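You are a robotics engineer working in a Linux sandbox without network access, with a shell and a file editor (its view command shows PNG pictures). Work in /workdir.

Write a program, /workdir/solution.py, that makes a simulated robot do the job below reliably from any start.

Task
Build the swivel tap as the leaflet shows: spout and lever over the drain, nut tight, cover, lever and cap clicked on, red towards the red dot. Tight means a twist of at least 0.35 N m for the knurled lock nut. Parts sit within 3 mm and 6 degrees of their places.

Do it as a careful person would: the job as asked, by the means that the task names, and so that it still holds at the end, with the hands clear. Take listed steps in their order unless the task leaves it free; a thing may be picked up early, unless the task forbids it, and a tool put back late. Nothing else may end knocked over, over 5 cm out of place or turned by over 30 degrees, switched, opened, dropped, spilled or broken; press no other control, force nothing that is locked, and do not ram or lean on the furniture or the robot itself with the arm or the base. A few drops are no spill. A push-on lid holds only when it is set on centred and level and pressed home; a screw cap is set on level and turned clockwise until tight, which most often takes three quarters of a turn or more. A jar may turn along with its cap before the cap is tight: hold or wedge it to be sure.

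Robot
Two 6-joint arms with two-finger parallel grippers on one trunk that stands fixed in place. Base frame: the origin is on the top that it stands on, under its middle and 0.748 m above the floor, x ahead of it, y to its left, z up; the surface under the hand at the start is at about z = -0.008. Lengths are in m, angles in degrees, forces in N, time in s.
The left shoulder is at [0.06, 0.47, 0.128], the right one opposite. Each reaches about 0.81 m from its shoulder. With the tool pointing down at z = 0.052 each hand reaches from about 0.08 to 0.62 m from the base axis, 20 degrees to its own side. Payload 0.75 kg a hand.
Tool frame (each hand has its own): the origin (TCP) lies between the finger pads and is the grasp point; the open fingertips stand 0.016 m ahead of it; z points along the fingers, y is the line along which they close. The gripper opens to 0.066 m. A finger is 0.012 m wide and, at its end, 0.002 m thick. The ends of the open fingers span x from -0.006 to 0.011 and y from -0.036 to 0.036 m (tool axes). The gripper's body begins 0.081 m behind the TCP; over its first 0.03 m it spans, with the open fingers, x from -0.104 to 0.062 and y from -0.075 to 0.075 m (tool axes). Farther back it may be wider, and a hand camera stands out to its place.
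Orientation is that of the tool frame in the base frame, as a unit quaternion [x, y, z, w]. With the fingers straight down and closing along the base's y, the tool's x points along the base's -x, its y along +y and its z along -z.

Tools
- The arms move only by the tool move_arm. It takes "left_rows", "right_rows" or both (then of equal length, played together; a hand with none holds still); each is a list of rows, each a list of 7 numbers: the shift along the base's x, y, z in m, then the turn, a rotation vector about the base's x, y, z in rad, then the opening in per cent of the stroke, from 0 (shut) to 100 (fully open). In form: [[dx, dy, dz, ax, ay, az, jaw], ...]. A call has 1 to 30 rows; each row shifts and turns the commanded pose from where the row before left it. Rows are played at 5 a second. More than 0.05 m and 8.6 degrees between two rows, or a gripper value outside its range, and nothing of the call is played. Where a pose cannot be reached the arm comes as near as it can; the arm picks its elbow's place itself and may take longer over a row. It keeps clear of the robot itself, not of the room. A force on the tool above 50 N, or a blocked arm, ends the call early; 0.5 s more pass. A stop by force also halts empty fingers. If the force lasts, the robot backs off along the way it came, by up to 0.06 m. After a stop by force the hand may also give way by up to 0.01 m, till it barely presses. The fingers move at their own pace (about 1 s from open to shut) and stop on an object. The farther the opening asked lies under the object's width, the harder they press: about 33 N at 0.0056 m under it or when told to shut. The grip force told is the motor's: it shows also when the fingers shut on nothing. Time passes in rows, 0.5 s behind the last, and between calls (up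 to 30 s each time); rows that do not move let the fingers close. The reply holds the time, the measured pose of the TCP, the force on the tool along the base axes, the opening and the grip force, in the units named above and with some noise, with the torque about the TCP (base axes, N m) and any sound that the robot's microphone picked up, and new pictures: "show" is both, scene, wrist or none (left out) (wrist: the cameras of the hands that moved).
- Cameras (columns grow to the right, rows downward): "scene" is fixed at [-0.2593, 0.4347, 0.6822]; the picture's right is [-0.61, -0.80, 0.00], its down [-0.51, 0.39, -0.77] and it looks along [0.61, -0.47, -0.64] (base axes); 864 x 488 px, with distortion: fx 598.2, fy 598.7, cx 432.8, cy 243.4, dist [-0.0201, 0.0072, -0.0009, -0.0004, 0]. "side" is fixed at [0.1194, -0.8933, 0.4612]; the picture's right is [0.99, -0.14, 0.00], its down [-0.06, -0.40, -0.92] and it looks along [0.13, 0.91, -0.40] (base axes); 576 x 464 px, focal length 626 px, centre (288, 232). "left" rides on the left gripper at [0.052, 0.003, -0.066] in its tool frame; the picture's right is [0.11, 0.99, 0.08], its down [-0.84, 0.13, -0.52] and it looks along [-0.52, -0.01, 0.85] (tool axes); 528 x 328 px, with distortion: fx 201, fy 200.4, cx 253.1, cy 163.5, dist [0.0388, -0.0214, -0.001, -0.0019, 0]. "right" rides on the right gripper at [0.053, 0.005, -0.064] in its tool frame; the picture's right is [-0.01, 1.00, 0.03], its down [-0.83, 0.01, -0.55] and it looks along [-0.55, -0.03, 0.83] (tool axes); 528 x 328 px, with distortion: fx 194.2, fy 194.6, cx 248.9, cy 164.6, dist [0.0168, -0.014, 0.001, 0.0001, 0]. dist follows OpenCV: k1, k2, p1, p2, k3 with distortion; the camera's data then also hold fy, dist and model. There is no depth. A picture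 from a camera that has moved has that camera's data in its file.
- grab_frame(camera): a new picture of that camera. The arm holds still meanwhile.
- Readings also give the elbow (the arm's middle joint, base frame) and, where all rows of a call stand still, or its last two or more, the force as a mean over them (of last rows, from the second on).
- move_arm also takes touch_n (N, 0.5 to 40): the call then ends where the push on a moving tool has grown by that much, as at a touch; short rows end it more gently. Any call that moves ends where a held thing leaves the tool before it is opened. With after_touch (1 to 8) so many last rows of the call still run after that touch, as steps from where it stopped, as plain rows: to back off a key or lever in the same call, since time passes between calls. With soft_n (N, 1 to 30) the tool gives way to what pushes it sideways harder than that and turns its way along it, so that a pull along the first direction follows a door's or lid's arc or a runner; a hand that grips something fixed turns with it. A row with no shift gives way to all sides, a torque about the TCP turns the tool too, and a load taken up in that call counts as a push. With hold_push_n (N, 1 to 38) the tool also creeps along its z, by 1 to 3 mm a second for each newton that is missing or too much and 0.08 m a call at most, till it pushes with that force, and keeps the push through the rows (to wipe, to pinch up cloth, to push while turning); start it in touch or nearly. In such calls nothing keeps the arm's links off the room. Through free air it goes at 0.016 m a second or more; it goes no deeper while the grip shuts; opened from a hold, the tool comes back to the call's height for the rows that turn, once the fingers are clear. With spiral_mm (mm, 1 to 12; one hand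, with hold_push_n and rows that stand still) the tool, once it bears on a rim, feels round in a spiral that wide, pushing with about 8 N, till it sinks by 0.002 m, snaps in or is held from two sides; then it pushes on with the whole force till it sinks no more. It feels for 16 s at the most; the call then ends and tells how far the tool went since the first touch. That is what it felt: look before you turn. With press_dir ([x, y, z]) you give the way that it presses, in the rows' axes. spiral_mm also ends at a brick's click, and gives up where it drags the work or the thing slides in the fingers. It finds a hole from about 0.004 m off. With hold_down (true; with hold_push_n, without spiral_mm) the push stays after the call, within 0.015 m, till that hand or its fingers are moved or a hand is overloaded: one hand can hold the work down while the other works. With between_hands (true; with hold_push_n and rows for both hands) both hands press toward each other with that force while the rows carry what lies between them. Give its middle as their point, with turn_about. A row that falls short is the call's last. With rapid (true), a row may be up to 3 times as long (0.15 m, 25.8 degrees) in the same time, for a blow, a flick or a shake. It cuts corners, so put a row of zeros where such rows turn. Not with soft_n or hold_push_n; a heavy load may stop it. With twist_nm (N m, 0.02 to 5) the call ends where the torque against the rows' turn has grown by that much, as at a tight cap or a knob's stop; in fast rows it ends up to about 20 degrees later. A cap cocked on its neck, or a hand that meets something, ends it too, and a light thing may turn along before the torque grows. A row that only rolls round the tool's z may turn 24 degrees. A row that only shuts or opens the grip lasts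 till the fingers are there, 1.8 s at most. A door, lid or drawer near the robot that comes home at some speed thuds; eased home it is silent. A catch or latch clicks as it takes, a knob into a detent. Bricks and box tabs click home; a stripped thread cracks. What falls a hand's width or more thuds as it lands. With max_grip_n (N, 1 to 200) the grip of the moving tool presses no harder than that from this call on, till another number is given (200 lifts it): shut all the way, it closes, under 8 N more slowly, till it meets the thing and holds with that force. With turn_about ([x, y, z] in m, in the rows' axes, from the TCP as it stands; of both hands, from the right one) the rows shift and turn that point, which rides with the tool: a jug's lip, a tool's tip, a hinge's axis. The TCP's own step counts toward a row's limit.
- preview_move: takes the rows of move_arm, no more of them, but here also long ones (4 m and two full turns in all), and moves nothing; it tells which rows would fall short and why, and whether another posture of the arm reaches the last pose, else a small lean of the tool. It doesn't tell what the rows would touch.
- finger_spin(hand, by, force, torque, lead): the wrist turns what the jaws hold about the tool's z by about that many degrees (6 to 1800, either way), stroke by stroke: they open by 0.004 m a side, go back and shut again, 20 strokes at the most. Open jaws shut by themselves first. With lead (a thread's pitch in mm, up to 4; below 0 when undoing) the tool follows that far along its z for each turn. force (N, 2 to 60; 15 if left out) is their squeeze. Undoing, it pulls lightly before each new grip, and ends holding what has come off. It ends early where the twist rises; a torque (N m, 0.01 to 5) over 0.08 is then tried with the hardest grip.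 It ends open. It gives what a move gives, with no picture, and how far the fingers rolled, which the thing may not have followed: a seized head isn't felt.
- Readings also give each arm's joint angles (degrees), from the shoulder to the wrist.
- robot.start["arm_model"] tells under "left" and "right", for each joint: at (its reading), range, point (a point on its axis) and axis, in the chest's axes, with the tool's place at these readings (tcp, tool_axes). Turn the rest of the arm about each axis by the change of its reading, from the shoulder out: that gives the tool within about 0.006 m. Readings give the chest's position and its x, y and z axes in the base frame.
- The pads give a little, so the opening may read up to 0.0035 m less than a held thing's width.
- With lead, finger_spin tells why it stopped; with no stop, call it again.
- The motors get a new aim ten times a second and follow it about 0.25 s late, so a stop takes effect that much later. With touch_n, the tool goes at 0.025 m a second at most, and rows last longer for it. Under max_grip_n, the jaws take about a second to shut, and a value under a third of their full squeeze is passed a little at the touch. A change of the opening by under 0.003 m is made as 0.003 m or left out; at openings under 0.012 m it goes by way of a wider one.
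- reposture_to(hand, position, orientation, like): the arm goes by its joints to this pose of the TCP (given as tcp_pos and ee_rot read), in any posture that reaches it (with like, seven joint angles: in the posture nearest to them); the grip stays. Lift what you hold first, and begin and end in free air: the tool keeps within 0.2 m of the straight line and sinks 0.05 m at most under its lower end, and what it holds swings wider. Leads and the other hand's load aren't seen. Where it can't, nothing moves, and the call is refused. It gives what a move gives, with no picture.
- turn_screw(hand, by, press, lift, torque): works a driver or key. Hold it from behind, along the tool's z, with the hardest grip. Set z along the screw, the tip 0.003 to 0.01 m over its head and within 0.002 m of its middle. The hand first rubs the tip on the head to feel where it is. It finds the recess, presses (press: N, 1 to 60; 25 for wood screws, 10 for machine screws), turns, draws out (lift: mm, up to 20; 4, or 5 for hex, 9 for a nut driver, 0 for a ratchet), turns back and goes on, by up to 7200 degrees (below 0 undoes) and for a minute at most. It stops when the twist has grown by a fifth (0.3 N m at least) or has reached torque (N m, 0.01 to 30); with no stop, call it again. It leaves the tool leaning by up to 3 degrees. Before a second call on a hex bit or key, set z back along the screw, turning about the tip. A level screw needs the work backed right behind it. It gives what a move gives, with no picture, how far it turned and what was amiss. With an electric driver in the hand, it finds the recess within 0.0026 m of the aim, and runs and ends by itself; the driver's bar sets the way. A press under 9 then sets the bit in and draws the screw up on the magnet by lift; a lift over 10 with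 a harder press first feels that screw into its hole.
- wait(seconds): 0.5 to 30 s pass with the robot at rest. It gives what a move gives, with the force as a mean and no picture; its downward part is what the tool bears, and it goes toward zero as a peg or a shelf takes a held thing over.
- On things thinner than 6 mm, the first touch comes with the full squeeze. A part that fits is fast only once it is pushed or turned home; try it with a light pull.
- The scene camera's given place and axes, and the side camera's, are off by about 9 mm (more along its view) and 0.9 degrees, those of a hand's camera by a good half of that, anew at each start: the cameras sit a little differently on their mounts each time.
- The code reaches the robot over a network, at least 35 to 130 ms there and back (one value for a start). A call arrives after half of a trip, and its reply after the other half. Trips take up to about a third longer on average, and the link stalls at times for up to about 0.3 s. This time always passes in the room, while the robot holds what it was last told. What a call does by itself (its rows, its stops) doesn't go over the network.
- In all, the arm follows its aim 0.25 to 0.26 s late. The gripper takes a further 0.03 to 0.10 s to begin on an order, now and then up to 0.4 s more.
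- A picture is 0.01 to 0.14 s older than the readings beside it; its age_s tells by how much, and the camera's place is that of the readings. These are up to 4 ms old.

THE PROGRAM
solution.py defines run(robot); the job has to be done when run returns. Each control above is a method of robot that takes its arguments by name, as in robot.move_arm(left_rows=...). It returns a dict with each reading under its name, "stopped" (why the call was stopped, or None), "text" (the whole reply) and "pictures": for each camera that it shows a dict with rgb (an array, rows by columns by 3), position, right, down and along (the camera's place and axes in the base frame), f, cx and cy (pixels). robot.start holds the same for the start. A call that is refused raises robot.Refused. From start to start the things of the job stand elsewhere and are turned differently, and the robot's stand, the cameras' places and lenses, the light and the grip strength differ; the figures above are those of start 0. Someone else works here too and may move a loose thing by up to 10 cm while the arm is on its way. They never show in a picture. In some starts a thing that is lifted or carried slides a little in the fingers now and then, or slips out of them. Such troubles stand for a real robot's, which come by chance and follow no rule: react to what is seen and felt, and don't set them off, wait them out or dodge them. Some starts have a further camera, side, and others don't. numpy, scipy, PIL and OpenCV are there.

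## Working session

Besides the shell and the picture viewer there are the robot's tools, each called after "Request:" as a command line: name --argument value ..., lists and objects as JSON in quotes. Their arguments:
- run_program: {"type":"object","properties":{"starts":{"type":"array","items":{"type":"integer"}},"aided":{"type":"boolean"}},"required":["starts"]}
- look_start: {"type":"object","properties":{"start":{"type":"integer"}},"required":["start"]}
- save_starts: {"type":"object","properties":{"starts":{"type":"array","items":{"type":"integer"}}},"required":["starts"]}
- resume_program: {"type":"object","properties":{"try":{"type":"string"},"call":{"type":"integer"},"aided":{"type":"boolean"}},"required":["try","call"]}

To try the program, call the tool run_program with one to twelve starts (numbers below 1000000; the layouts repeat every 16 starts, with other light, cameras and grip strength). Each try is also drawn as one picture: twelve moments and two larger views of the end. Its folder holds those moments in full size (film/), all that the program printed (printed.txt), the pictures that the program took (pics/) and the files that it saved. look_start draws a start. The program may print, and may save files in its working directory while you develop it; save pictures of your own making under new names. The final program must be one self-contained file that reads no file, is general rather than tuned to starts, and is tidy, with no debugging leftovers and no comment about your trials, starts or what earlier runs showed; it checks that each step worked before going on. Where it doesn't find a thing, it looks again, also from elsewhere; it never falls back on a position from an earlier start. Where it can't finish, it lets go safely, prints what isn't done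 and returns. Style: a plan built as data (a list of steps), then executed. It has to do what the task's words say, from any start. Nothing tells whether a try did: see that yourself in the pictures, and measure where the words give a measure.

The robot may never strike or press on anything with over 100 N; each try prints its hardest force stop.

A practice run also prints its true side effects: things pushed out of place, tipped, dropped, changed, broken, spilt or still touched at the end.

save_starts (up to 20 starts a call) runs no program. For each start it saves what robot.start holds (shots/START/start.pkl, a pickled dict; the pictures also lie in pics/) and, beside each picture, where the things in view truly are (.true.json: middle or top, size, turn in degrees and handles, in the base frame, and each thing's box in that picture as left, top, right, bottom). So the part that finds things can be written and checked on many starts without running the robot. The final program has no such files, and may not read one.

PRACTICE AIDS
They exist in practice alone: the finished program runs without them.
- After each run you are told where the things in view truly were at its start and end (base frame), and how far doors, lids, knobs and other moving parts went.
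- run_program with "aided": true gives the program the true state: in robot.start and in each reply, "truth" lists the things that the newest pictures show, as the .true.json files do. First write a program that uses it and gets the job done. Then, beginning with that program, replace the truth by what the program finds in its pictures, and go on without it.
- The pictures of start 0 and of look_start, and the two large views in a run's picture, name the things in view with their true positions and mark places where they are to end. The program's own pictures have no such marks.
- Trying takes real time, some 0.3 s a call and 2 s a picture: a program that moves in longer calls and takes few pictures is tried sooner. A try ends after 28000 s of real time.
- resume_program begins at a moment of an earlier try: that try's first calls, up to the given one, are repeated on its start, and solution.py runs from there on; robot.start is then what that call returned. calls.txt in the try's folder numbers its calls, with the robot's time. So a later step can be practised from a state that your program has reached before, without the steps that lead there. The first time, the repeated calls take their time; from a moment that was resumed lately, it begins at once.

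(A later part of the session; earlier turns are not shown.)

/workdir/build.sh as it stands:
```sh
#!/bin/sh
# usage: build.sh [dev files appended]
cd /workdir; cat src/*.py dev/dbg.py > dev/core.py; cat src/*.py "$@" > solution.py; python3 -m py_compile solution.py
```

```bash
cd /workdir && cat src/77_righting.py src/78_spout.py
```

```text
# ---------------------------------------------------------------- standing fallen parts up

ROUND = [about_z(yaw) for yaw in YAWS]
SIDES, FACES = ROUND[::12], [about_x(np.pi / 2), about_x(-np.pi / 2)]


@dataclass
class Pinch:
    """A place to hold a part by, however it lies. Closings are axes with y along the width."""
    middle: tuple
    width: float
    closings: list


PINCHES = {
    RING: [Pinch((0, 0, 4), 54, ROUND)],
    SPOUT: [Pinch((-48, 0, 28), 28.8, SIDES), Pinch((-48, 0, 28), 16, FACES)],
    CARTRIDGE: [Pinch((0, 0, 36), 30, ROUND)],
    NUT: [Pinch((0, 0, 7), 46, ROUND)],
    COVER: [Pinch((0, 0, 9), 54, ROUND)],
    LEVER: [Pinch((0, 0, 10), 50, ROUND), Pinch((-36, 0, 18), 6, FACES)],
    CAP: [Pinch((0, 0, 4), 19, ROUND)],
}


def least_tilt(part, pinch, hold):
    """The held part as upright as it gets close over the ground, with the hand clear of that."""
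    skin = hand_skin(opening_for(pinch.width * part.unit))
    margins = np.where(skin[:, 2] < -0.05, 10 * MM, 1 * MM)
    axis = np.cross(UP, hold[:3, 2]) + 1e-3 * hold[:3, 0]
    for tilt in np.arange(0, 181, 4) * DEG:
        pose = part.at(frame(axes=turn(axis / length(axis) * tilt))).resting(0).pose
        fall = (margins - to_world(pose @ hold, skin)[:, 2]).max()
        allowed = 18 * MM if pinch.closings is not ROUND and tilt > 100 * DEG else 3 * MM
        if fall < allowed and lean(pose @ hold) > 105 * DEG:
            break
    return frame(UP * max(fall, 0) - part.at(pose).middle * [1, 1, 0]) @ pose


def pose_cost(cell, arm, tool, skin, part):
    """How ill it suits to have the hand at that pose and to lift it from there."""
    room = min(arm.room(tool), arm.room(raised(tool, 45 * MM)))
    if room < 2 * DEG:
        return np.inf
    points = to_world(tool, skin)
    heights = points[:, 2] - cell.level
    tips = skin[:, 2] > 0
    nearest = min(cell.clearance(points[~tips], [part]), heights[~tips].min(),
                  3 * cell.clearance(points[tips], [part]), 6 * heights[tips].min())
    crowding = max(20 * MM - cell.table.distance(points).min(), 0) / (5 * MM)
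    if nearest < 2 * MM or crowding > 7:
        return np.inf
    return (12 * MM / nearest) ** 2 + 10 * DEG / room + crowding


def righting_holds(cell, part):
    """The holds for picking a fallen part up, as (pinch, leg), with the goal at the origin."""
    for pinch in PINCHES[part.shape]:
        width = pinch.width * part.unit
        skin = hand_skin(opening_for(width))
        for closing, pitch, depth in itertools.product(pinch.closings, range(0, 360, 5), (6, 3, 0)):
            axes = closing @ about_y(pitch * DEG) @ DOWN
            hold = frame(np.multiply(pinch.middle, part.unit), axes) @ frame(UP * depth * MM - PAD)
            tool = part.pose @ hold
            if tool[2, 2] > -0.6 or part.distance(to_world(tool, skin)).min() < 2 * MM:
                continue
            for arm in cell.arms:
                if np.isfinite(cost := pose_cost(cell, arm, tool, skin, part)):
                    goal = least_tilt(part, pinch, hold)
                    fall = part.at(goal).middle[2] * (pinch.closings is not ROUND)
                    cost += (lean(goal) / (4 * DEG) + fall / (2 * MM) + 40 * tool[2, 1] ** 2
                             + 8 * tool[2, 0] ** 2 - 0.7 * depth)
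                    yield pinch, Leg(cost, arm, hold, width, goal)


def righting_leg(cell, part):
    """The carry that leaves a fallen part nearest to upright on a bare place, and its pinch."""
    holds = sorted(righting_holds(cell, part), key=lambda each: each[1].cost)[:12]
    choices = []
    spots = [spot for side in (-1, 1) for spot in bare_spots(cell, part, [(0.3, 0.22 * side, 0)])]
    for (pinch, leg), spot, yaw in itertools.product(holds, spots, YAWS):
        goal = frame(spot, about_z(yaw)) @ leg.goal
        if leg.arm.room(goal @ leg.hold) < 0:
            continue
        skin = part.at(goal).skin()
        space = min(cell.clearance(skin, [part]), cell.table.distance(skin).min(), 60 * MM)
        cost = pose_cost(cell, leg.arm, goal @ leg.hold, hand_skin(leg.width), part)
        if np.isfinite(cost):
            choices.append((leg.cost + cost - space / (5 * MM), pinch, replace(leg, goal=goal)))
    if not choices:
        cell.mislay(part)
        raise Trouble(f"no hand can stand the {part.shape.name} up from where it lies")
    return min(choices, key=lambda choice: choice[0])[1:]


def roll_upright(arm, pinch):
    """Draws the held part over its edge on the table, so that it turns between the fingers."""
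    part, tool = arm.held, arm.tool
    point = frame(arm.load.world(pinch.middle))
    axis = np.cross(part.pose[:3, 2], UP)
    axis, shares = axis / length(axis), np.linspace(0, 1, 25)
    turns = [turn(axis * lean(part.pose) * share) @ part.pose[:3, :3] for share in 0.9 * shares]
    heights = np.array([part.at(frame(axes=axes)).resting(0).world(pinch.middle)[2]
                        for axes in turns])
    way = np.cross(axis, UP)
    places = (part.world(pinch.middle) + np.outer(heights - heights[0], UP)
              + np.outer(np.cumsum(heights) * lean(part.pose) / len(shares), way))
    excess = max(np.pi - lean(tool) - 30 * DEG, 0)
    poses = [frame(place, turn(-axis * excess * share) @ tool[:3, :3])
             for place, share in zip(places, shares)]
    arm.gentle = True
    for first in range(0, len(poses), 5):
        arm.guide(poses[first:first + 5], point, 3 * way - 8 * UP, max_grip_n=10)
        trace("roll", gap(poses[first + 4], arm.tool @ point), arm, truth_of(part))
        if gap(poses[first + 4], arm.tool @ point)[2] > 9 * MM:
            break


def stand_up(cell, part):
    """Turns a fallen part upright, or else nearer to that, and leaves it on the table."""
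    pinch, leg = righting_leg(cell, part)
    arm = leg.arm
    trace("RIGHT", part, arm.name, float(leg.cost), float(lean(part.pose) / DEG), float(180 - lean(part.pose @ leg.hold) / DEG), float(180 - lean(leg.goal @ leg.hold) / DEG), float(lean(leg.goal) / DEG))
    pick(cell, part, leg)
    lower(cell, arm, leg.goal)
    if pinch.closings is ROUND and lean(leg.goal) > 10 * DEG:
        roll_upright(arm, pinch)
    cell.lost_at, arm.load = arm.held.middle, None
    arm.set_jaw(opening_for(leg.width + 25 * MM))
    away = -arm.tool[:3, 2] * [1, 1, pinch.closings is ROUND]
    arm.move(frame(50 * MM * away) @ arm.tool, 6 * MM)
    arm.jaw = 100.0
    arm.rise(60 * MM)


# ---------------------------------------------------------------- the swivelling spout

SPOUT_ARM = replace(SPOUT, edges=SPOUT.edges[2:])
WIDEST_SWING = 45 * DEG  # in one stroke


def sight_tap(cell, view):
    """Corrects where an arm is thought to be by where its camera sees the plate."""
    hands = [thing for arm in cell.arms if arm.load for thing in (arm.held, arm.fingers)]
    fit = fit_edges([view], cell.plate, spread(1.5, 0), WIDE[1:], cell.built + cell.loose + hands)
    trace("tap", view.arm.name, cell.plate, fit)
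    if fit.share > 0.55 and fit.matched > 30:
        view.arm.shift = view.arm.shift + cell.plate.position - fit.thing.position
        view.arm.correct(view)
    return view


def sight_spout(cell, views):
    """Finds which way the spout on the tap points, as any touch may swing it."""
    if not (spout := cell.spout):
        return
    others = cell.things_but(spout)
    fits = [fit_edges(views, Thing(SPOUT_ARM, swung(spout.pose, angle * DEG), spout.unit),
                      spread((0.3, 0.3, 1), (0, 0, 5)), WIDE, others) for angle in range(0, 360, 6)]
    best = max(fits, key=lambda fit: fit.matched - 0.35 * fit.shown + 3 * (fit is fits[0]))
    trace("swing", spout, best, float(cell.swing / DEG))
    if best.matched > 8:
        spout.pose = swung(spout.pose, heading(inverse(spout.pose) @ best.thing.pose))


def spout_hold(cell):
    """The arm and the hold that suit best to lead the spout toward the drain."""
    spout, choices = cell.spout, []
    angles = np.linspace(0, -np.clip(cell.swing, -WIDEST_SWING, WIDEST_SWING), 4)
    for arm, out, yaw, pitch in itertools.product(cell.arms, (34, 49, 64, 78), (0, np.pi), PITCHES):
        hold = frame(np.array([-out, 0, 5]) * spout.unit) @ hold_on(spout, yaw, pitch)
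        tools = [swung(spout.pose, angle) @ hold for angle in angles]
        room = min(*map(arm.room, tools + [raised(tool, 35 * MM) for tool in tools]), 12 * DEG)
        roll = np.ptp([arm.joints_for(tool)[5] for tool in tools])
        points = np.vstack([to_world(tool, hand_skin(STROKE)) for tool in tools])
        if room > -3 * DEG and roll < np.pi and cell.clearance(points, [spout]) > 10 * MM:
            crowding = max(-cell.table.distance(points).min(), 0)
            merit = room - 0.1 * abs(pitch) - 0.02 * DEG * abs(out - 64) - 2 * crowding
            choices.append((merit, arm, hold))
    if not choices:
        raise Trouble("no hand gets at the spout")
    return max(choices, key=lambda choice: choice[0])[1:]


def swing_spout(cell):
    """Looks whether the spout is over the drain, and leads it there between the fingers."""
    spout, aim = cell.spout, None
    for attempt in range(9):
        (arm, hold), expected = spout_hold(cell), cell.swing
        cell.park(cell.other(arm))
        cell.travel(arm, arm.within_reach(raised(spout.pose @ hold, 35 * MM)))
        sight_spout(cell, [sight_tap(cell, arm.look())])
        miss = cell.swing
        if abs(miss) < min(1.2 + 0.3 * attempt, 2.4) * DEG:
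            return
        if abs(miss - expected) > 10 * DEG:
            continue
        lag = 0 if aim is None else np.clip(miss - aim, -3 * DEG, 3 * DEG)
        aim = miss - np.clip(miss, -WIDEST_SWING, WIDEST_SWING) - lag
        angles = np.linspace(aim - miss, 0, int(abs(aim - miss) / (4 * DEG)) + 1)[::-1]
        grips = [swung(spout.pose, angle) @ hold for angle in angles]
        arm.move(arm.within_reach(raised(grips[0], 25 * MM)))
        arm.follow(arm.straight(arm.tool, grips[0], 8 * MM) + [*map(arm.joints_for, grips[1:])])
        arm.settle(grips[-1], spread((0.8, 0.8, 2), 1))
        arm.set_jaw(0)
        arm.set_jaw(STROKE)
        spout.pose = swung(spout.pose, aim - miss)
        arm.rise(35 * MM)
    raise Trouble("the spout does not stay over the drain")
```

```bash
cd /workdir && cp solution.py release_062.py && rm -rf src_062 && cp -r src src_062
```

```text
(no output)
```

Request:
run_program --starts '[500,501,502,503,504,505,506,507,508,509,510,511]'

```text
start 500: the program ran to its end; ended at 1875 s after 878 calls; force stops 0; side effects: none; picture: runs/062_start500/film.png
truly, at the start (base frame, m): slide ring middle [0.157, -0.034, 0.001], turned 33.0 degrees; chrome spout middle [0.234, 0.309, 0.016], turned 168.0 degrees; slide ring middle [0.319, 0.325, 0.001], turned 128.0 degrees; tap cartridge middle [0.478, 0.081, 0.025], turned 133.0 degrees; knurled lock nut middle [0.375, -0.282, 0.004], turned -115.0 degrees; dome cover middle [0.322, -0.098, 0.008], turned -18.0 degrees; tap lever middle [0.402, 0.156, 0.01], turned -36.0 degrees; index cap middle [0.139, -0.089, 0.001], turned -19.0 degrees; leaflet middle [0.658, -0.009, 0.138], turned -92.0 degrees
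truly, at the end (base frame, m): slide ring middle [0.403, 0.044, 0.088], turned 67.0 degrees; chrome spout middle [0.354, 0.048, 0.065], turned -94.0 degrees; slide ring middle [0.403, 0.043, 0.043], turned -125.0 degrees; tap cartridge middle [0.402, 0.044, 0.102], turned -95.0 degrees; knurled lock nut middle [0.403, 0.044, 0.103], turned 176.0 degrees; dome cover middle [0.403, 0.044, 0.103], turned -84.0 degrees; tap lever middle [0.374, 0.046, 0.13], turned -96.0 degrees; index cap middle [0.403, 0.043, 0.143], turned -96.0 degrees
truly, parts that move: plumbing toolbox lid turns from 0 (shut) to 105 (open) degrees: -0 at the start, -0 to -0 on the way, -0 at the end
Done: find the plate and the parts.
Done: slide the first ring onto the body.
Done: slide the spout on, over the drain.
Trouble with the step 'slide the second ring on': the slide ring is not where it was seen.
Done: slide the second ring on.
Trouble with the step 'set the cartridge in, its lug in the notch': the cartridge does not go onto its seat.
Trouble with the step 'set the cartridge in, its lug in the notch': the cartridge has slid to the very tips of the fingers.
Done: set the cartridge in, its lug in the notch.
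Done: set the lock nut on its thread.
Done: tighten the lock nut.
Done: swing the spout over the drain.
Done: set the cover on.
Done: click the cover home.
Done: set the lever on, over the drain.
Done: click the lever home.
Done: set the cap on, red towards the red dot.
Done: click the cap home.
Done: see that the spout is still over the drain.
Done: take the hands clear.

start 501: the program ran to its end; ended at 1335 s after 632 calls; force stops 0; side effects: none; picture: runs/062_start501/film.png
truly, at the start (base frame, m): slide ring middle [0.152, 0.122, -0.005], turned 60.0 degrees; chrome spout middle [0.262, 0.389, 0.011], turned -34.0 degrees; slide ring middle [0.383, 0.17, -0.005], turned 20.0 degrees; tap cartridge middle [0.379, -0.092, 0.02], turned 33.0 degrees; knurled lock nut middle [0.261, -0.361, -0.001], turned 80.0 degrees; dome cover middle [0.225, -0.127, 0.003], turned -137.0 degrees; tap lever middle [0.35, -0.177, 0.005], turned 75.0 degrees; index cap middle [0.517, -0.189, -0.004], turned -154.0 degrees; leaflet middle [0.64, 0.067, 0.12], turned -89.0 degrees
truly, at the end (base frame, m): slide ring middle [0.367, 0.02, 0.083], turned 10.0 degrees; chrome spout middle [0.316, 0.017, 0.06], turned -88.0 degrees; slide ring middle [0.367, 0.018, 0.038], turned 23.0 degrees; tap cartridge middle [0.365, 0.019, 0.098], turned -88.0 degrees; knurled lock nut middle [0.367, 0.019, 0.098], turned -85.0 degrees; dome cover middle [0.367, 0.019, 0.099], turned 121.0 degrees; tap lever middle [0.337, 0.018, 0.126], turned -87.0 degrees; index cap middle [0.367, 0.019, 0.139], turned -87.0 degrees; plumbing toolbox lid middle [0.622, 0.501, 0.148], turned to -0.0 degrees (shut 0.0, open 105.0)
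truly, parts that move: plumbing toolbox lid turns from 0 (shut) to 105 (open) degrees: -0 at the start, -0 to -0 on the way, -0 at the end
Done: find the plate and the parts.
Trouble with the step 'slide the first ring onto the body': stopped in row 14 (left hand): the held thing left the tool; the commanded pose is now the measured one.
Done: slide the first ring onto the body.
Done: slide the spout on, over the drain.
Done: slide the second ring on.
Done: set the cartridge in, its lug in the notch.
Trouble with the step 'set the lock nut on its thread': the lock nut is not where it was seen.
Done: set the lock nut on its thread.
Done: tighten the lock nut.
Done: swing the spout over the drain.
Done: set the cover on.
Done: click the cover home.
Done: set the lever on, over the drain.
Done: click the lever home.
Done: set the cap on, red towards the red dot.
Done: click the cap home.
Done: see that the spout is still over the drain.
Done: take the hands clear.

start 502: the program ran to its end; ended at 1211 s after 595 calls; force stops 0; side effects: none; picture: runs/062_start502/film.png
truly, at the start (base frame, m): slide ring middle [0.241, 0.352, -0.004], turned 91.0 degrees; chrome spout middle [0.396, 0.451, 0.012], turned 89.0 degrees; slide ring middle [0.43, 0.321, -0.004], turned -74.0 degrees; tap cartridge middle [0.162, -0.094, 0.023], turned 114.0 degrees; knurled lock nut middle [0.229, -0.284, 0.0], turned 61.0 degrees; dome cover middle [0.439, -0.255, 0.005], turned -103.0 degrees; tap lever middle [0.32, 0.238, 0.006], turned -31.0 degrees; index cap middle [0.333, 0.006, -0.003], turned -8.0 degrees; plumbing toolbox lid middle [0.608, 0.622, 0.173], turned to -0.0 degrees (shut 0.0, open 105.0)
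truly, at the end (base frame, m): slide ring middle [0.375, 0.124, 0.042], turned -158.0 degrees; chrome spout middle [0.32, 0.12, 0.066], turned -85.0 degrees; slide ring middle [0.375, 0.125, 0.091], turned -84.0 degrees; tap cartridge middle [0.373, 0.125, 0.106], turned -84.0 degrees; knurled lock nut middle [0.374, 0.125, 0.107], turned 27.0 degrees; dome cover middle [0.374, 0.125, 0.107], turned -172.0 degrees; tap lever middle [0.343, 0.121, 0.136], turned -84.0 degrees; index cap middle [0.374, 0.125, 0.15], turned -84.0 degrees; leaflet middle [0.627, 0.145, 0.13], turned -85.0 degrees
truly, parts that move: plumbing toolbox lid turns from 0 (shut) to 105 (open) degrees: -0 at the start, -0 to -0 on the way, -0 at the end
Done: find the plate and the parts.
Done: slide the first ring onto the body.
Done: slide the spout on, over the drain.
Done: slide the second ring on.
Done: set the cartridge in, its lug in the notch.
Done: set the lock nut on its thread.
Done: tighten the lock nut.
Done: swing the spout over the drain.
Done: set the cover on.
Done: click the cover home.
Done: set the lever on, over the drain.
Done: click the lever home.
Done: set the cap on, red towards the red dot.
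Done: click the cap home.
Done: see that the spout is still over the drain.
Done: take the hands clear.

start 503: the program ran to its end; ended at 1198 s after 574 calls; force stops 0; side effects: none; picture: runs/062_start503/film.png
truly, at the start (base frame, m): slide ring middle [0.397, 0.024, -0.004], turned -178.0 degrees; chrome spout middle [0.278, 0.315, 0.012], turned -13.0 degrees; slide ring middle [0.039, 0.285, -0.004], turned -24.0 degrees; tap cartridge middle [0.293, -0.056, 0.021], turned -111.0 degrees; knurled lock nut middle [0.273, -0.177, -0.001], turned -94.0 degrees; dome cover middle [0.352, -0.368, 0.004], turned 136.0 degrees; tap lever middle [0.363, -0.131, 0.006], turned -110.0 degrees; index cap middle [0.098, -0.213, -0.003], turned -48.0 degrees; leaflet middle [0.588, -0.016, 0.119], turned -98.0 degrees; plumbing toolbox lid middle [0.578, 0.479, 0.154], turned to -0.0 degrees (shut 0.0, open 105.0)
truly, at the end (base frame, m): 
truly, parts that move: plumbing toolbox lid turns from 0 (shut) to 105 (open) degrees: -0 at the start, -0 to -0 on the way, -0 at the end
Done: find the plate and the parts.
Done: slide the first ring onto the body.
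Done: slide the spout on, over the drain.
Done: slide the second ring on.
Done: set the cartridge in, its lug in the notch.
Done: set the lock nut on its thread.
Done: tighten the lock nut.
Done: swing the spout over the drain.
Done: set the cover on.
Done: click the cover home.
Done: set the lever on, over the drain.
Done: click the lever home.
Done: set the cap on, red towards the red dot.
Done: click the cap home.
Done: see that the spout is still over the drain.
Done: take the hands clear.

start 504: the program ran to its end; ended at 1159 s after 586 calls; force stops 0; side effects: none; picture: runs/062_start504/film.png
truly, at the start (base frame, m): slide ring middle [0.168, 0.203, 0.001], turned 48.0 degrees; chrome spout middle [0.35, 0.188, 0.018], turned 42.0 degrees; slide ring middle [0.236, 0.333, 0.001], turned 125.0 degrees; tap cartridge middle [0.099, -0.147, 0.028], turned -100.0 degrees; knurled lock nut middle [0.375, -0.078, 0.004], turned 160.0 degrees; dome cover middle [0.149, -0.326, 0.009], turned -149.0 degrees; tap lever middle [0.193, -0.162, 0.011], turned -175.0 degrees; index cap middle [0.266, -0.069, 0.002], turned 180.0 degrees; plumbing toolbox lid middle [0.55, 0.468, 0.162], turned to -0.0 degrees (shut 0.0, open 105.0); leaflet middle [0.572, -0.008, 0.127], turned -92.0 degrees; plumbing toolbox middle [0.551, 0.468, 0.058], turned -105.0 degrees
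truly, at the end (base frame, m): slide ring middle [0.281, 0.036, 0.048], turned -74.0 degrees; chrome spout middle [0.225, 0.038, 0.073], turned -92.0 degrees; slide ring middle [0.281, 0.036, 0.098], turned -133.0 degrees; tap cartridge middle [0.279, 0.036, 0.115], turned -92.0 degrees; knurled lock nut middle [0.281, 0.036, 0.115], turned -133.0 degrees; dome cover middle [0.281, 0.036, 0.116], turned 72.0 degrees; tap lever middle [0.248, 0.036, 0.146], turned -91.0 degrees; index cap middle [0.281, 0.036, 0.161], turned -94.0 degrees; plumbing toolbox lid middle [0.55, 0.468, 0.162], turned to -0.0 degrees (shut 0.0, open 105.0); plumbing toolbox middle [0.551, 0.468, 0.058], turned -105.0 degrees; duct tape middle [0.596, -0.429, 0.019], turned -102.0 degrees; leaflet middle [0.572, -0.008, 0.127], turned -92.0 degrees
truly, parts that move: plumbing toolbox lid turns from 0 (shut) to 105 (open) degrees: -0 at the start, -0 to -0 on the way, -0 at the end
Done: find the plate and the parts.
Done: slide the first ring onto the body.
Done: slide the spout on, over the drain.
Done: slide the second ring on.
Done: set the cartridge in, its lug in the notch.
Done: set the lock nut on its thread.
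Done: tighten the lock nut.
Done: swing the spout over the drain.
Done: set the cover on.
Done: click the cover home.
Done: set the lever on, over the drain.
Done: click the lever home.
Done: set the cap on, red towards the red dot.
Done: click the cap home.
Done: see that the spout is still over the drain.
Done: take the hands clear.

start 505: the program ran to its end; ended at 1391 s after 672 calls; force stops 0; side effects: none; picture: runs/062_start505/film.png
truly, at the start (base frame, m): slide ring middle [0.092, 0.206, -0.001], turned -88.0 degrees; chrome spout middle [0.435, 0.197, 0.014], turned 131.0 degrees; slide ring middle [0.307, 0.461, -0.001], turned -20.0 degrees; tap cartridge middle [0.142, -0.206, 0.024], turned 15.0 degrees; knurled lock nut middle [0.352, -0.088, 0.002], turned -102.0 degrees; dome cover middle [0.111, 0.073, 0.007], turned 96.0 degrees; tap lever middle [0.282, -0.087, 0.008], turned -22.0 degrees; index cap middle [0.215, -0.22, -0.001], turned -92.0 degrees; leaflet middle [0.594, -0.007, 0.129], turned -109.0 degrees
truly, at the end (base frame, m): slide ring middle [0.349, 0.046, 0.043], turned 122.0 degrees; chrome spout middle [0.298, 0.06, 0.067], turned -105.0 degrees; slide ring middle [0.349, 0.045, 0.092], turned 148.0 degrees; tap cartridge middle [0.348, 0.046, 0.107], turned -106.0 degrees; knurled lock nut middle [0.35, 0.045, 0.108], turned -127.0 degrees; dome cover middle [0.35, 0.045, 0.108], turned -173.0 degrees; tap lever middle [0.319, 0.052, 0.137], turned -102.0 degrees; index cap middle [0.35, 0.045, 0.151], turned -103.0 degrees; duct tape middle [0.543, -0.482, 0.019], turned -66.0 degrees
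truly, parts that move: plumbing toolbox lid turns from 0 (shut) to 105 (open) degrees: -0 at the start, -0 to -0 on the way, -0 at the end
Done: find the plate and the parts.
Done: slide the first ring onto the body.
Done: slide the spout on, over the drain.
Done: slide the second ring on.
Done: set the cartridge in, its lug in the notch.
Done: set the lock nut on its thread.
Done: tighten the lock nut.
Done: swing the spout over the drain.
Done: set the cover on.
Done: click the cover home.
Done: set the lever on, over the drain.
Done: click the lever home.
Done: set the cap on, red towards the red dot.
Trouble with the step 'click the cap home': the cap has slid to the very tips of the fingers.
Done: click the cap home.
Done: see that the spout is still over the drain.
Done: take the hands clear.

start 506: the program ran to its end; ended at 1246 s after 587 calls; force stops 0; side effects: none; picture: runs/062_start506/film.png
truly, at the start (base frame, m): slide ring middle [0.185, 0.22, -0.005], turned 97.0 degrees; chrome spout middle [0.416, 0.19, 0.01], turned -88.0 degrees; slide ring middle [0.348, 0.388, -0.005], turned -43.0 degrees; tap cartridge middle [0.106, -0.228, 0.02], turned 123.0 degrees; knurled lock nut middle [0.298, -0.164, -0.001], turned 41.0 degrees; dome cover middle [0.29, -0.239, 0.003], turned 167.0 degrees; tap lever middle [0.388, -0.297, 0.005], turned 77.0 degrees; index cap middle [0.201, -0.189, -0.004], turned -71.0 degrees; leaflet middle [0.594, -0.092, 0.126], turned -100.0 degrees
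truly, at the end (base frame, m): 
truly, parts that move: plumbing toolbox lid turns from 0 (shut) to 105 (open) degrees: -0 at the start, -0 to -0 on the way, -0 at the end
Done: find the plate and the parts.
Done: slide the first ring onto the body.
Done: slide the spout on, over the drain.
Done: slide the second ring on.
Done: set the cartridge in, its lug in the notch.
Done: set the lock nut on its thread.
Done: tighten the lock nut.
Done: swing the spout over the drain.
Done: set the cover on.
Done: click the cover home.
Trouble with the step 'set the lever on, over the drain': the lever is not where it was seen.
Done: set the lever on, over the drain.
Done: click the lever home.
Done: set the cap on, red towards the red dot.
Done: click the cap home.
Done: see that the spout is still over the drain.
Done: take the hands clear.

start 507: the program ran to its end; ended at 1194 s after 584 calls; force stops 0; side effects: none; picture: runs/062_start507/film.png
truly, at the start (base frame, m): slide ring middle [0.106, 0.237, 0.002], turned 85.0 degrees; chrome spout middle [0.268, 0.306, 0.018], turned -50.0 degrees; slide ring middle [0.222, 0.413, 0.002], turned 78.0 degrees; tap cartridge middle [0.058, 0.135, 0.028], turned 101.0 degrees; knurled lock nut middle [0.162, -0.266, 0.006], turned -105.0 degrees; dome cover middle [0.255, -0.064, 0.011], turned -164.0 degrees; tap lever middle [0.345, -0.216, 0.012], turned 174.0 degrees; index cap middle [0.164, -0.159, 0.003], turned -108.0 degrees; leaflet middle [0.578, 0.094, 0.14], turned -76.0 degrees
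truly, at the end (base frame, m): slide ring middle [0.306, 0.112, 0.047], turned 151.0 degrees; chrome spout middle [0.253, 0.104, 0.071], turned -82.0 degrees; slide ring middle [0.306, 0.112, 0.096], turned 115.0 degrees; tap cartridge middle [0.305, 0.111, 0.112], turned -82.0 degrees; knurled lock nut middle [0.307, 0.112, 0.112], turned -98.0 degrees; dome cover middle [0.307, 0.112, 0.112], turned -153.0 degrees; tap lever middle [0.276, 0.107, 0.142], turned -82.0 degrees; index cap middle [0.307, 0.111, 0.156], turned -80.0 degrees; plumbing toolbox lid middle [0.516, 0.58, 0.17], turned to -0.0 degrees (shut 0.0, open 105.0); leaflet middle [0.578, 0.094, 0.14], turned -76.0 degrees
truly, parts that move: plumbing toolbox lid turns from 0 (shut) to 105 (open) degrees: -0 at the start, -0 to -0 on the way, -0 at the end
Done: find the plate and the parts.
Done: slide the first ring onto the body.
Done: slide the spout on, over the drain.
Done: slide the second ring on.
Done: set the cartridge in, its lug in the notch.
Done: set the lock nut on its thread.
Done: tighten the lock nut.
Done: swing the spout over the drain.
Done: set the cover on.
Done: click the cover home.
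Done: set the lever on, over the drain.
Done: click the lever home.
Done: set the cap on, red towards the red dot.
Done: click the cap home.
Done: see that the spout is still over the drain.
Done: take the hands clear.

start 508: the program ran to its end; ended at 1270 s after 630 calls; force stops 0; side effects: none; picture: runs/062_start508/film.png
truly, at the start (base frame, m): slide ring middle [0.267, 0.108, -0.004], turned 57.0 degrees; chrome spout middle [0.36, -0.169, 0.011], turned 56.0 degrees; slide ring middle [0.294, 0.255, -0.004], turned -155.0 degrees; tap cartridge middle [0.186, -0.303, 0.021], turned 160.0 degrees; knurled lock nut middle [0.069, -0.249, -0.001], turned -77.0 degrees; dome cover middle [0.244, -0.416, 0.004], turned -96.0 degrees; tap lever middle [0.378, 0.169, 0.006], turned 164.0 degrees; index cap middle [0.032, -0.303, -0.003], turned -99.0 degrees; leaflet middle [0.583, -0.048, 0.124], turned -102.0 degrees
truly, at the end (base frame, m): slide ring middle [0.328, -0.028, 0.039], turned 117.0 degrees; chrome spout middle [0.279, -0.016, 0.061], turned -104.0 degrees; slide ring middle [0.328, -0.028, 0.084], turned -66.0 degrees; tap cartridge middle [0.326, -0.027, 0.099], turned -102.0 degrees; knurled lock nut middle [0.328, -0.028, 0.1], turned 29.0 degrees; dome cover middle [0.328, -0.028, 0.1], turned 87.0 degrees; tap lever middle [0.3, -0.019, 0.128], turned -106.0 degrees; index cap middle [0.328, -0.028, 0.141], turned -104.0 degrees; leaflet middle [0.583, -0.048, 0.124], turned -102.0 degrees
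truly, parts that move: plumbing toolbox lid turns from 0 (shut) to 105 (open) degrees: -0 at the start, -0 to -0 on the way, -0 at the end
Done: find the plate and the parts.
Done: slide the first ring onto the body.
Done: slide the spout on, over the drain.
Done: slide the second ring on.
Done: set the cartridge in, its lug in the notch.
Done: set the lock nut on its thread.
Done: tighten the lock nut.
Done: swing the spout over the drain.
Done: set the cover on.
Done: click the cover home.
Done: set the lever on, over the drain.
Done: click the lever home.
Done: set the cap on, red towards the red dot.
Done: click the cap home.
Done: see that the spout is still over the drain.
Done: take the hands clear.

start 509: the program ran to its end; ended at 1143 s after 565 calls; force stops 0; side effects: none; picture: runs/062_start509/film.png
truly, at the start (base frame, m): slide ring middle [0.18, 0.024, -0.004], turned 6.0 degrees; chrome spout middle [0.338, 0.231, 0.012], turned 177.0 degrees; slide ring middle [0.17, 0.187, -0.004], turned -39.0 degrees; tap cartridge middle [0.206, -0.499, 0.022], turned -99.0 degrees; knurled lock nut middle [0.441, -0.067, 0.0], turned -15.0 degrees; dome cover middle [0.022, -0.266, 0.004], turned -49.0 degrees; tap lever middle [0.342, -0.256, 0.006], turned -160.0 degrees; index cap middle [0.187, -0.294, -0.003], turned 104.0 degrees; leaflet middle [0.6, -0.111, 0.123], turned -96.0 degrees; plumbing toolbox lid middle [0.576, 0.373, 0.148], turned to -0.0 degrees (shut 0.0, open 105.0)
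truly, at the end (base frame, m): slide ring middle [0.324, -0.092, 0.041], turned 97.0 degrees; chrome spout middle [0.271, -0.091, 0.064], turned -92.0 degrees; slide ring middle [0.324, -0.092, 0.088], turned -131.0 degrees; tap cartridge middle [0.322, -0.092, 0.103], turned -92.0 degrees; knurled lock nut middle [0.324, -0.092, 0.104], turned 53.0 degrees; dome cover middle [0.324, -0.092, 0.104], turned 135.0 degrees; tap lever middle [0.293, -0.091, 0.133], turned -92.0 degrees; index cap middle [0.324, -0.092, 0.147], turned -93.0 degrees; plumbing toolbox lid middle [0.576, 0.373, 0.148], turned to -0.0 degrees (shut 0.0, open 105.0); plumbing toolbox middle [0.577, 0.373, 0.05], turned -107.0 degrees; leaflet middle [0.6, -0.111, 0.123], turned -96.0 degrees
truly, parts that move: plumbing toolbox lid turns from 0 (shut) to 105 (open) degrees: -0 at the start, -0 to -0 on the way, -0 at the end
Done: find the plate and the parts.
Done: slide the first ring onto the body.
Done: slide the spout on, over the drain.
Done: slide the second ring on.
Done: set the cartridge in, its lug in the notch.
Done: set the lock nut on its thread.
Done: tighten the lock nut.
Done: swing the spout over the drain.
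Done: set the cover on.
Done: click the cover home.
Done: set the lever on, over the drain.
Done: click the lever home.
Done: set the cap on, red towards the red dot.
Done: click the cap home.
Done: see that the spout is still over the drain.
Done: take the hands clear.

start 510: the program ran to its end; ended at 1589 s after 676 calls; force stops 0; side effects: none; picture: runs/062_start510/film.png
truly, at the start (base frame, m): slide ring middle [0.27, 0.302, 0.001], turned 94.0 degrees; chrome spout middle [0.218, 0.174, 0.017], turned 82.0 degrees; slide ring middle [0.136, 0.056, 0.001], turned -43.0 degrees; tap cartridge middle [0.261, -0.322, 0.027], turned 85.0 degrees; knurled lock nut middle [0.209, -0.283, 0.004], turned 178.0 degrees; dome cover middle [0.194, -0.17, 0.009], turned 54.0 degrees; tap lever middle [0.347, -0.206, 0.011], turned -50.0 degrees; index cap middle [0.286, -0.355, 0.001], turned 126.0 degrees; leaflet middle [0.572, -0.017, 0.137], turned -87.0 degrees; plumbing toolbox lid middle [0.519, 0.441, 0.167], turned to -0.0 degrees (shut 0.0, open 105.0)
truly, at the end (base frame, m): slide ring middle [0.317, -0.048, 0.096], turned 177.0 degrees; chrome spout middle [0.262, -0.054, 0.071], turned -84.0 degrees; slide ring middle [0.317, -0.048, 0.047], turned 114.0 degrees; dome cover middle [0.317, -0.048, 0.113], turned 76.0 degrees; tap lever middle [0.285, -0.052, 0.143], turned -83.0 degrees; index cap middle [0.317, -0.048, 0.157], turned -84.0 degrees; plumbing toolbox lid middle [0.519, 0.441, 0.167], turned to -0.0 degrees (shut 0.0, open 105.0); plumbing toolbox middle [0.52, 0.441, 0.059], turned -92.0 degrees; leaflet middle [0.572, -0.017, 0.137], turned -87.0 degrees
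truly, parts that move: plumbing toolbox lid turns from 0 (shut) to 105 (open) degrees: -0 at the start, -0 to -0 on the way, -0 at the end
Done: find the plate and the parts.
Done: slide the first ring onto the body.
Trouble with the step 'slide the spout on, over the drain': no arm can bring the spout from where it lies.
Done: slide the spout on, over the drain.
Done: slide the second ring on.
Done: set the cartridge in, its lug in the notch.
Done: set the lock nut on its thread.
Done: tighten the lock nut.
Done: swing the spout over the drain.
Done: set the cover on.
Done: click the cover home.
Done: set the lever on, over the drain.
Done: click the lever home.
Done: set the cap on, red towards the red dot.
Done: click the cap home.
Done: see that the spout is still over the drain.
Done: take the hands clear.

start 511: the program ran to its end; ended at 1015 s after 517 calls; force stops 0; side effects: none; picture: runs/062_start511/film.png
truly, at the start (base frame, m): slide ring middle [0.34, 0.222, -0.004], turned 51.0 degrees; chrome spout middle [0.433, -0.168, 0.013], turned -64.0 degrees; slide ring middle [0.096, 0.203, -0.004], turned -16.0 degrees; tap cartridge middle [0.374, -0.08, 0.024], turned -133.0 degrees; knurled lock nut middle [0.302, -0.302, 0.0], turned 36.0 degrees; dome cover middle [0.235, -0.191, 0.005], turned 170.0 degrees; tap lever middle [0.291, 0.392, 0.007], turned -19.0 degrees; index cap middle [0.031, -0.157, -0.003], turned 87.0 degrees; plumbing toolbox lid middle [0.491, 0.578, 0.162], turned to -0.0 degrees (shut 0.0, open 105.0); plumbing toolbox middle [0.492, 0.578, 0.055], turned -79.0 degrees; leaflet middle [0.567, 0.141, 0.125], turned -80.0 degrees
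truly, at the end (base frame, m): slide ring middle [0.292, 0.068, 0.095], turned 134.0 degrees; chrome spout middle [0.236, 0.058, 0.068], turned -80.0 degrees; slide ring middle [0.292, 0.067, 0.044], turned -156.0 degrees; tap cartridge middle [0.29, 0.067, 0.111], turned -81.0 degrees; knurled lock nut middle [0.292, 0.068, 0.111], turned -76.0 degrees; dome cover middle [0.235, -0.191, 0.005], turned 170.0 degrees; tap lever middle [0.291, 0.392, 0.007], turned -19.0 degrees; index cap middle [0.031, -0.157, -0.003], turned 87.0 degrees; plumbing toolbox lid middle [0.491, 0.578, 0.162], turned to -0.0 degrees (shut 0.0, open 105.0); leaflet middle [0.567, 0.141, 0.125], turned -80.0 degrees; plumbing toolbox middle [0.492, 0.578, 0.055], turned -79.0 degrees
truly, parts that move: plumbing toolbox lid turns from 0 (shut) to 105 (open) degrees: -0 at the start, -0 to -0 on the way, -0 at the end
Done: find the plate and the parts.
Done: slide the first ring onto the body.
Done: slide the spout on, over the drain.
Done: slide the second ring on.
Done: set the cartridge in, its lug in the notch.
Done: set the lock nut on its thread.
Trouble with the step 'tighten the lock nut': the lock nut binds short of its seat.
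Trouble with the step 'tighten the lock nut': the lock nut binds short of its seat.
Trouble with the step 'tighten the lock nut': the lock nut binds short of its seat.
Trouble with the step 'tighten the lock nut': the lock nut binds short of its seat.
Trouble with the step 'tighten the lock nut': the lock nut binds short of its seat.
Trouble with the step 'tighten the lock nut': the lock nut binds short of its seat.
Not done: tighten the lock nut; swing the spout over the drain; set the cover on; click the cover home; set the lever on, over the drain; click the lever home; set the cap on, red towards the red dot; click the cap home; see that the spout is still over the drain
```

View /workdir/runs/062_start503/film.png

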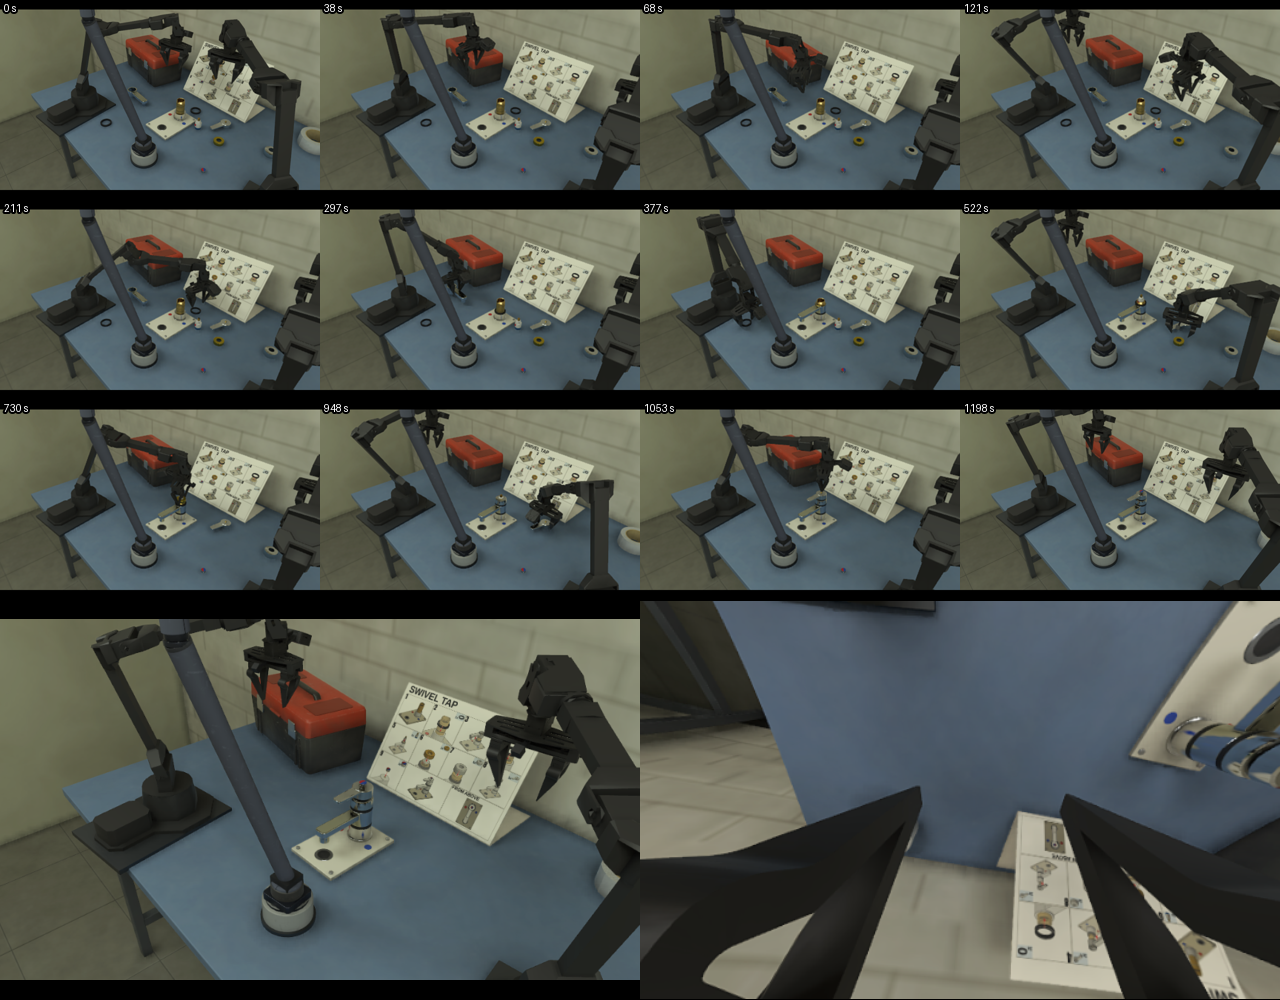

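View /workdir/runs/062_start506/film.png

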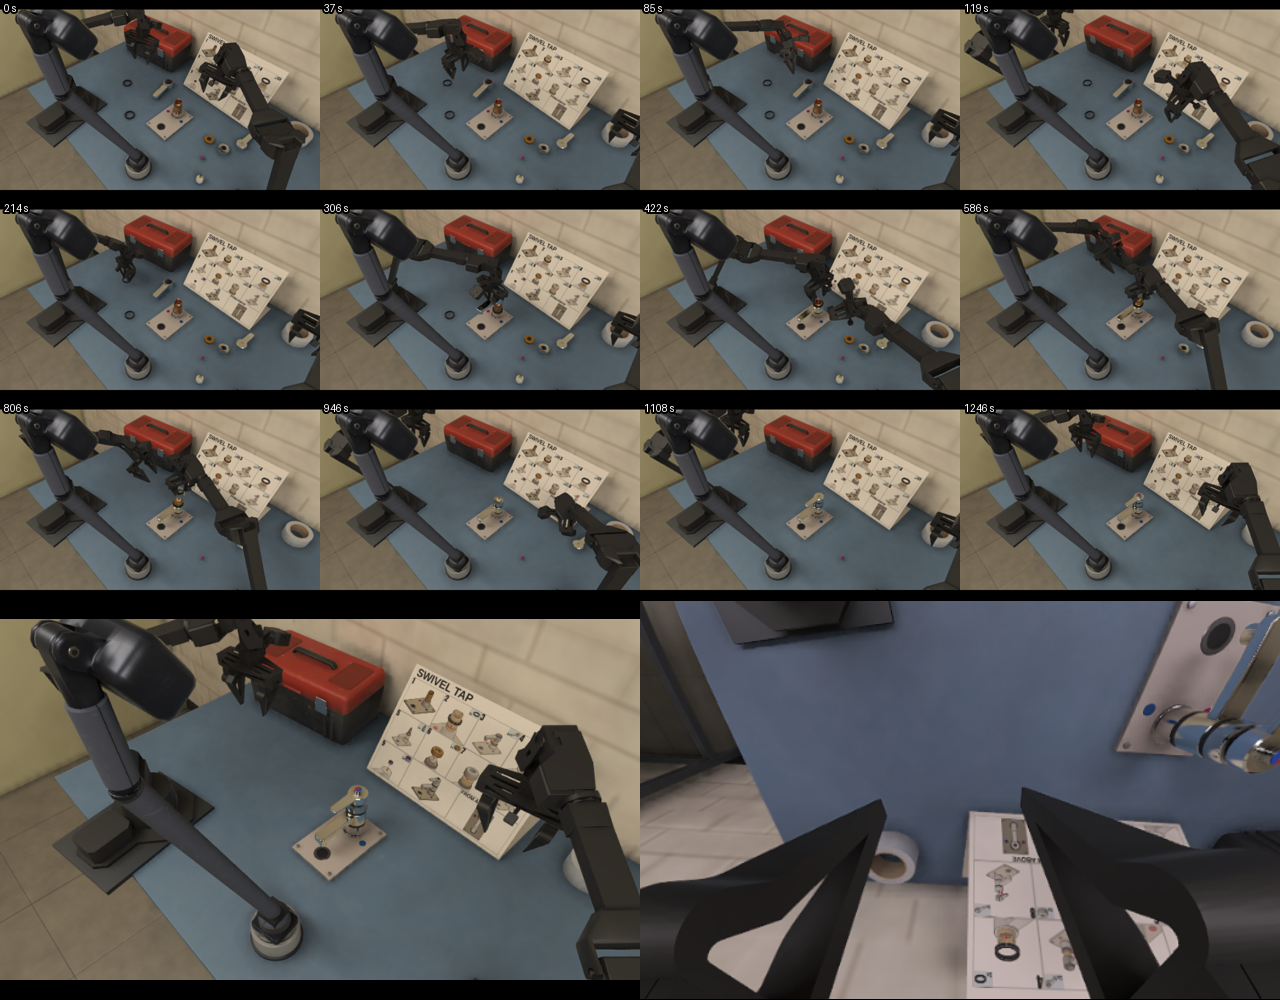

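```bash
cd /workdir && ls runs/062_start511 runs/062_start511/pics | head -30; grep -n "twist_nm\|torque" runs/062_start511/calls.txt | cut -c1-220 | head -30; grep -h "top lock nut\| turn " runs/061_start415/log.txt runs/053_start319/log.txt | cut -c1-150
```

```text
runs/062_start511:
calls.txt
film
film.png
pics
printed.txt
solution.py

runs/062_start511/pics:
000_left.json
000_left.png
000_right.json
000_right.png
000_scene.json
000_scene.png
000_side.json
000_side.png
004_scene.json
004_scene.png
005_side.json
005_side.png
007_left.json
007_left.png
010_left.json
010_left.png
012_left.json
012_left.png
015_left.json
015_left.png
018_left.json
[311] top lock nut [0.2 -1.0 2.1 | 0.0 -0.0 -0.0] 0.79/112 lean 0.0 true-est [ 1.  2. -1.] yaw 0 tilt 0 102
[318] turn 226 False [0.51 0.26 0.11] [ 0.0014  0.0034 -0.001 ] l w47.8 g33 F[ 4. -5.  5.]
[327] turn 226 False [-0.54 -0.65  0.1 ] [ 0.001   0.0027 -0.0012] l w47.8 g32 F[0. 1. 0.]
[335] turn 226 False [-0.55 -0.68  0.14] [ 0.001   0.003  -0.0011] l w48.6 g33 F[ 1. -0. -1.]
[342] turn 226 False [-0.53 -0.73  0.15] [ 0.0006  0.0025 -0.0014] l w48.9 g33 F[ 0. -1.  0.]
[353] turn 216 True [ 0.3   0.82 -0.52] [-0.0004  0.001  -0.0016] l w48.1 g32 F[ 4. -5. -1.]
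[371] top lock nut [0.3 -1.0 -0.1 | -0.0 0.0 -0.0] 0.82/111 lean 0.0 true-est [ 1.  2. -1.] yaw 0 tilt 0 97.7
[367] top lock nut [0.4 -0.1 0.7 | -0.0 -0.0 -0.0] 0.58/113 lean 0.0 true-est [ 1.  0. -0.] yaw -0 tilt 0 101
[373] turn 225 False [0.28 0.28 0.09] [ 0.0003  0.     -0.0018] l w47.8 g30 F[  5. -11.   2.]
[383] turn 226 False [0.24 0.14 0.15] [ 0.0006  0.0003 -0.0004] l w48.5 g30 F[ 4. -7.  3.]
[391] turn 226 False [-0.14  0.05  0.12] [-0.0001 -0.0008 -0.0019] l w48.1 g30 F[ 4. -6.  1.]
[400] turn 226 False [0.04 0.25 0.13] [-0.0001 -0.0005 -0.0019] l w47.5 g30 F[  6. -10.   0.]
[409] turn 225 False [-0.27 -0.11  0.32] [-0.0001 -0.0002 -0.0011] l w47.8 g29 F[ 2. -5.  2.]
[417] turn 23 True [-0.02  0.04 -0.69] [0.0003 0.0015 0.0004] l w47.8 g28 F[ 2. -0. -0.]
[431] top lock nut [0.4 -0.9 1.1 | -0.0 -0.0 0.0] 0.73/112 lean 0.0 true-est [ 1.  1. -1.] yaw -0 tilt 0 97.4
```

```bash
cd /workdir && sed -n '300,400p' runs/062_start511/calls.txt | cut -c1-110 | grep -v "move_arm *$" | head -20; ./build.sh dev/dbg.py dev/h.py && echo "LAST=7" >> solution.py
```

```text
362 786.8 s grab_frame
370 798.3 s grab_frame
390 827.0 s grab_frame
398 838.6 s grab_frame
```

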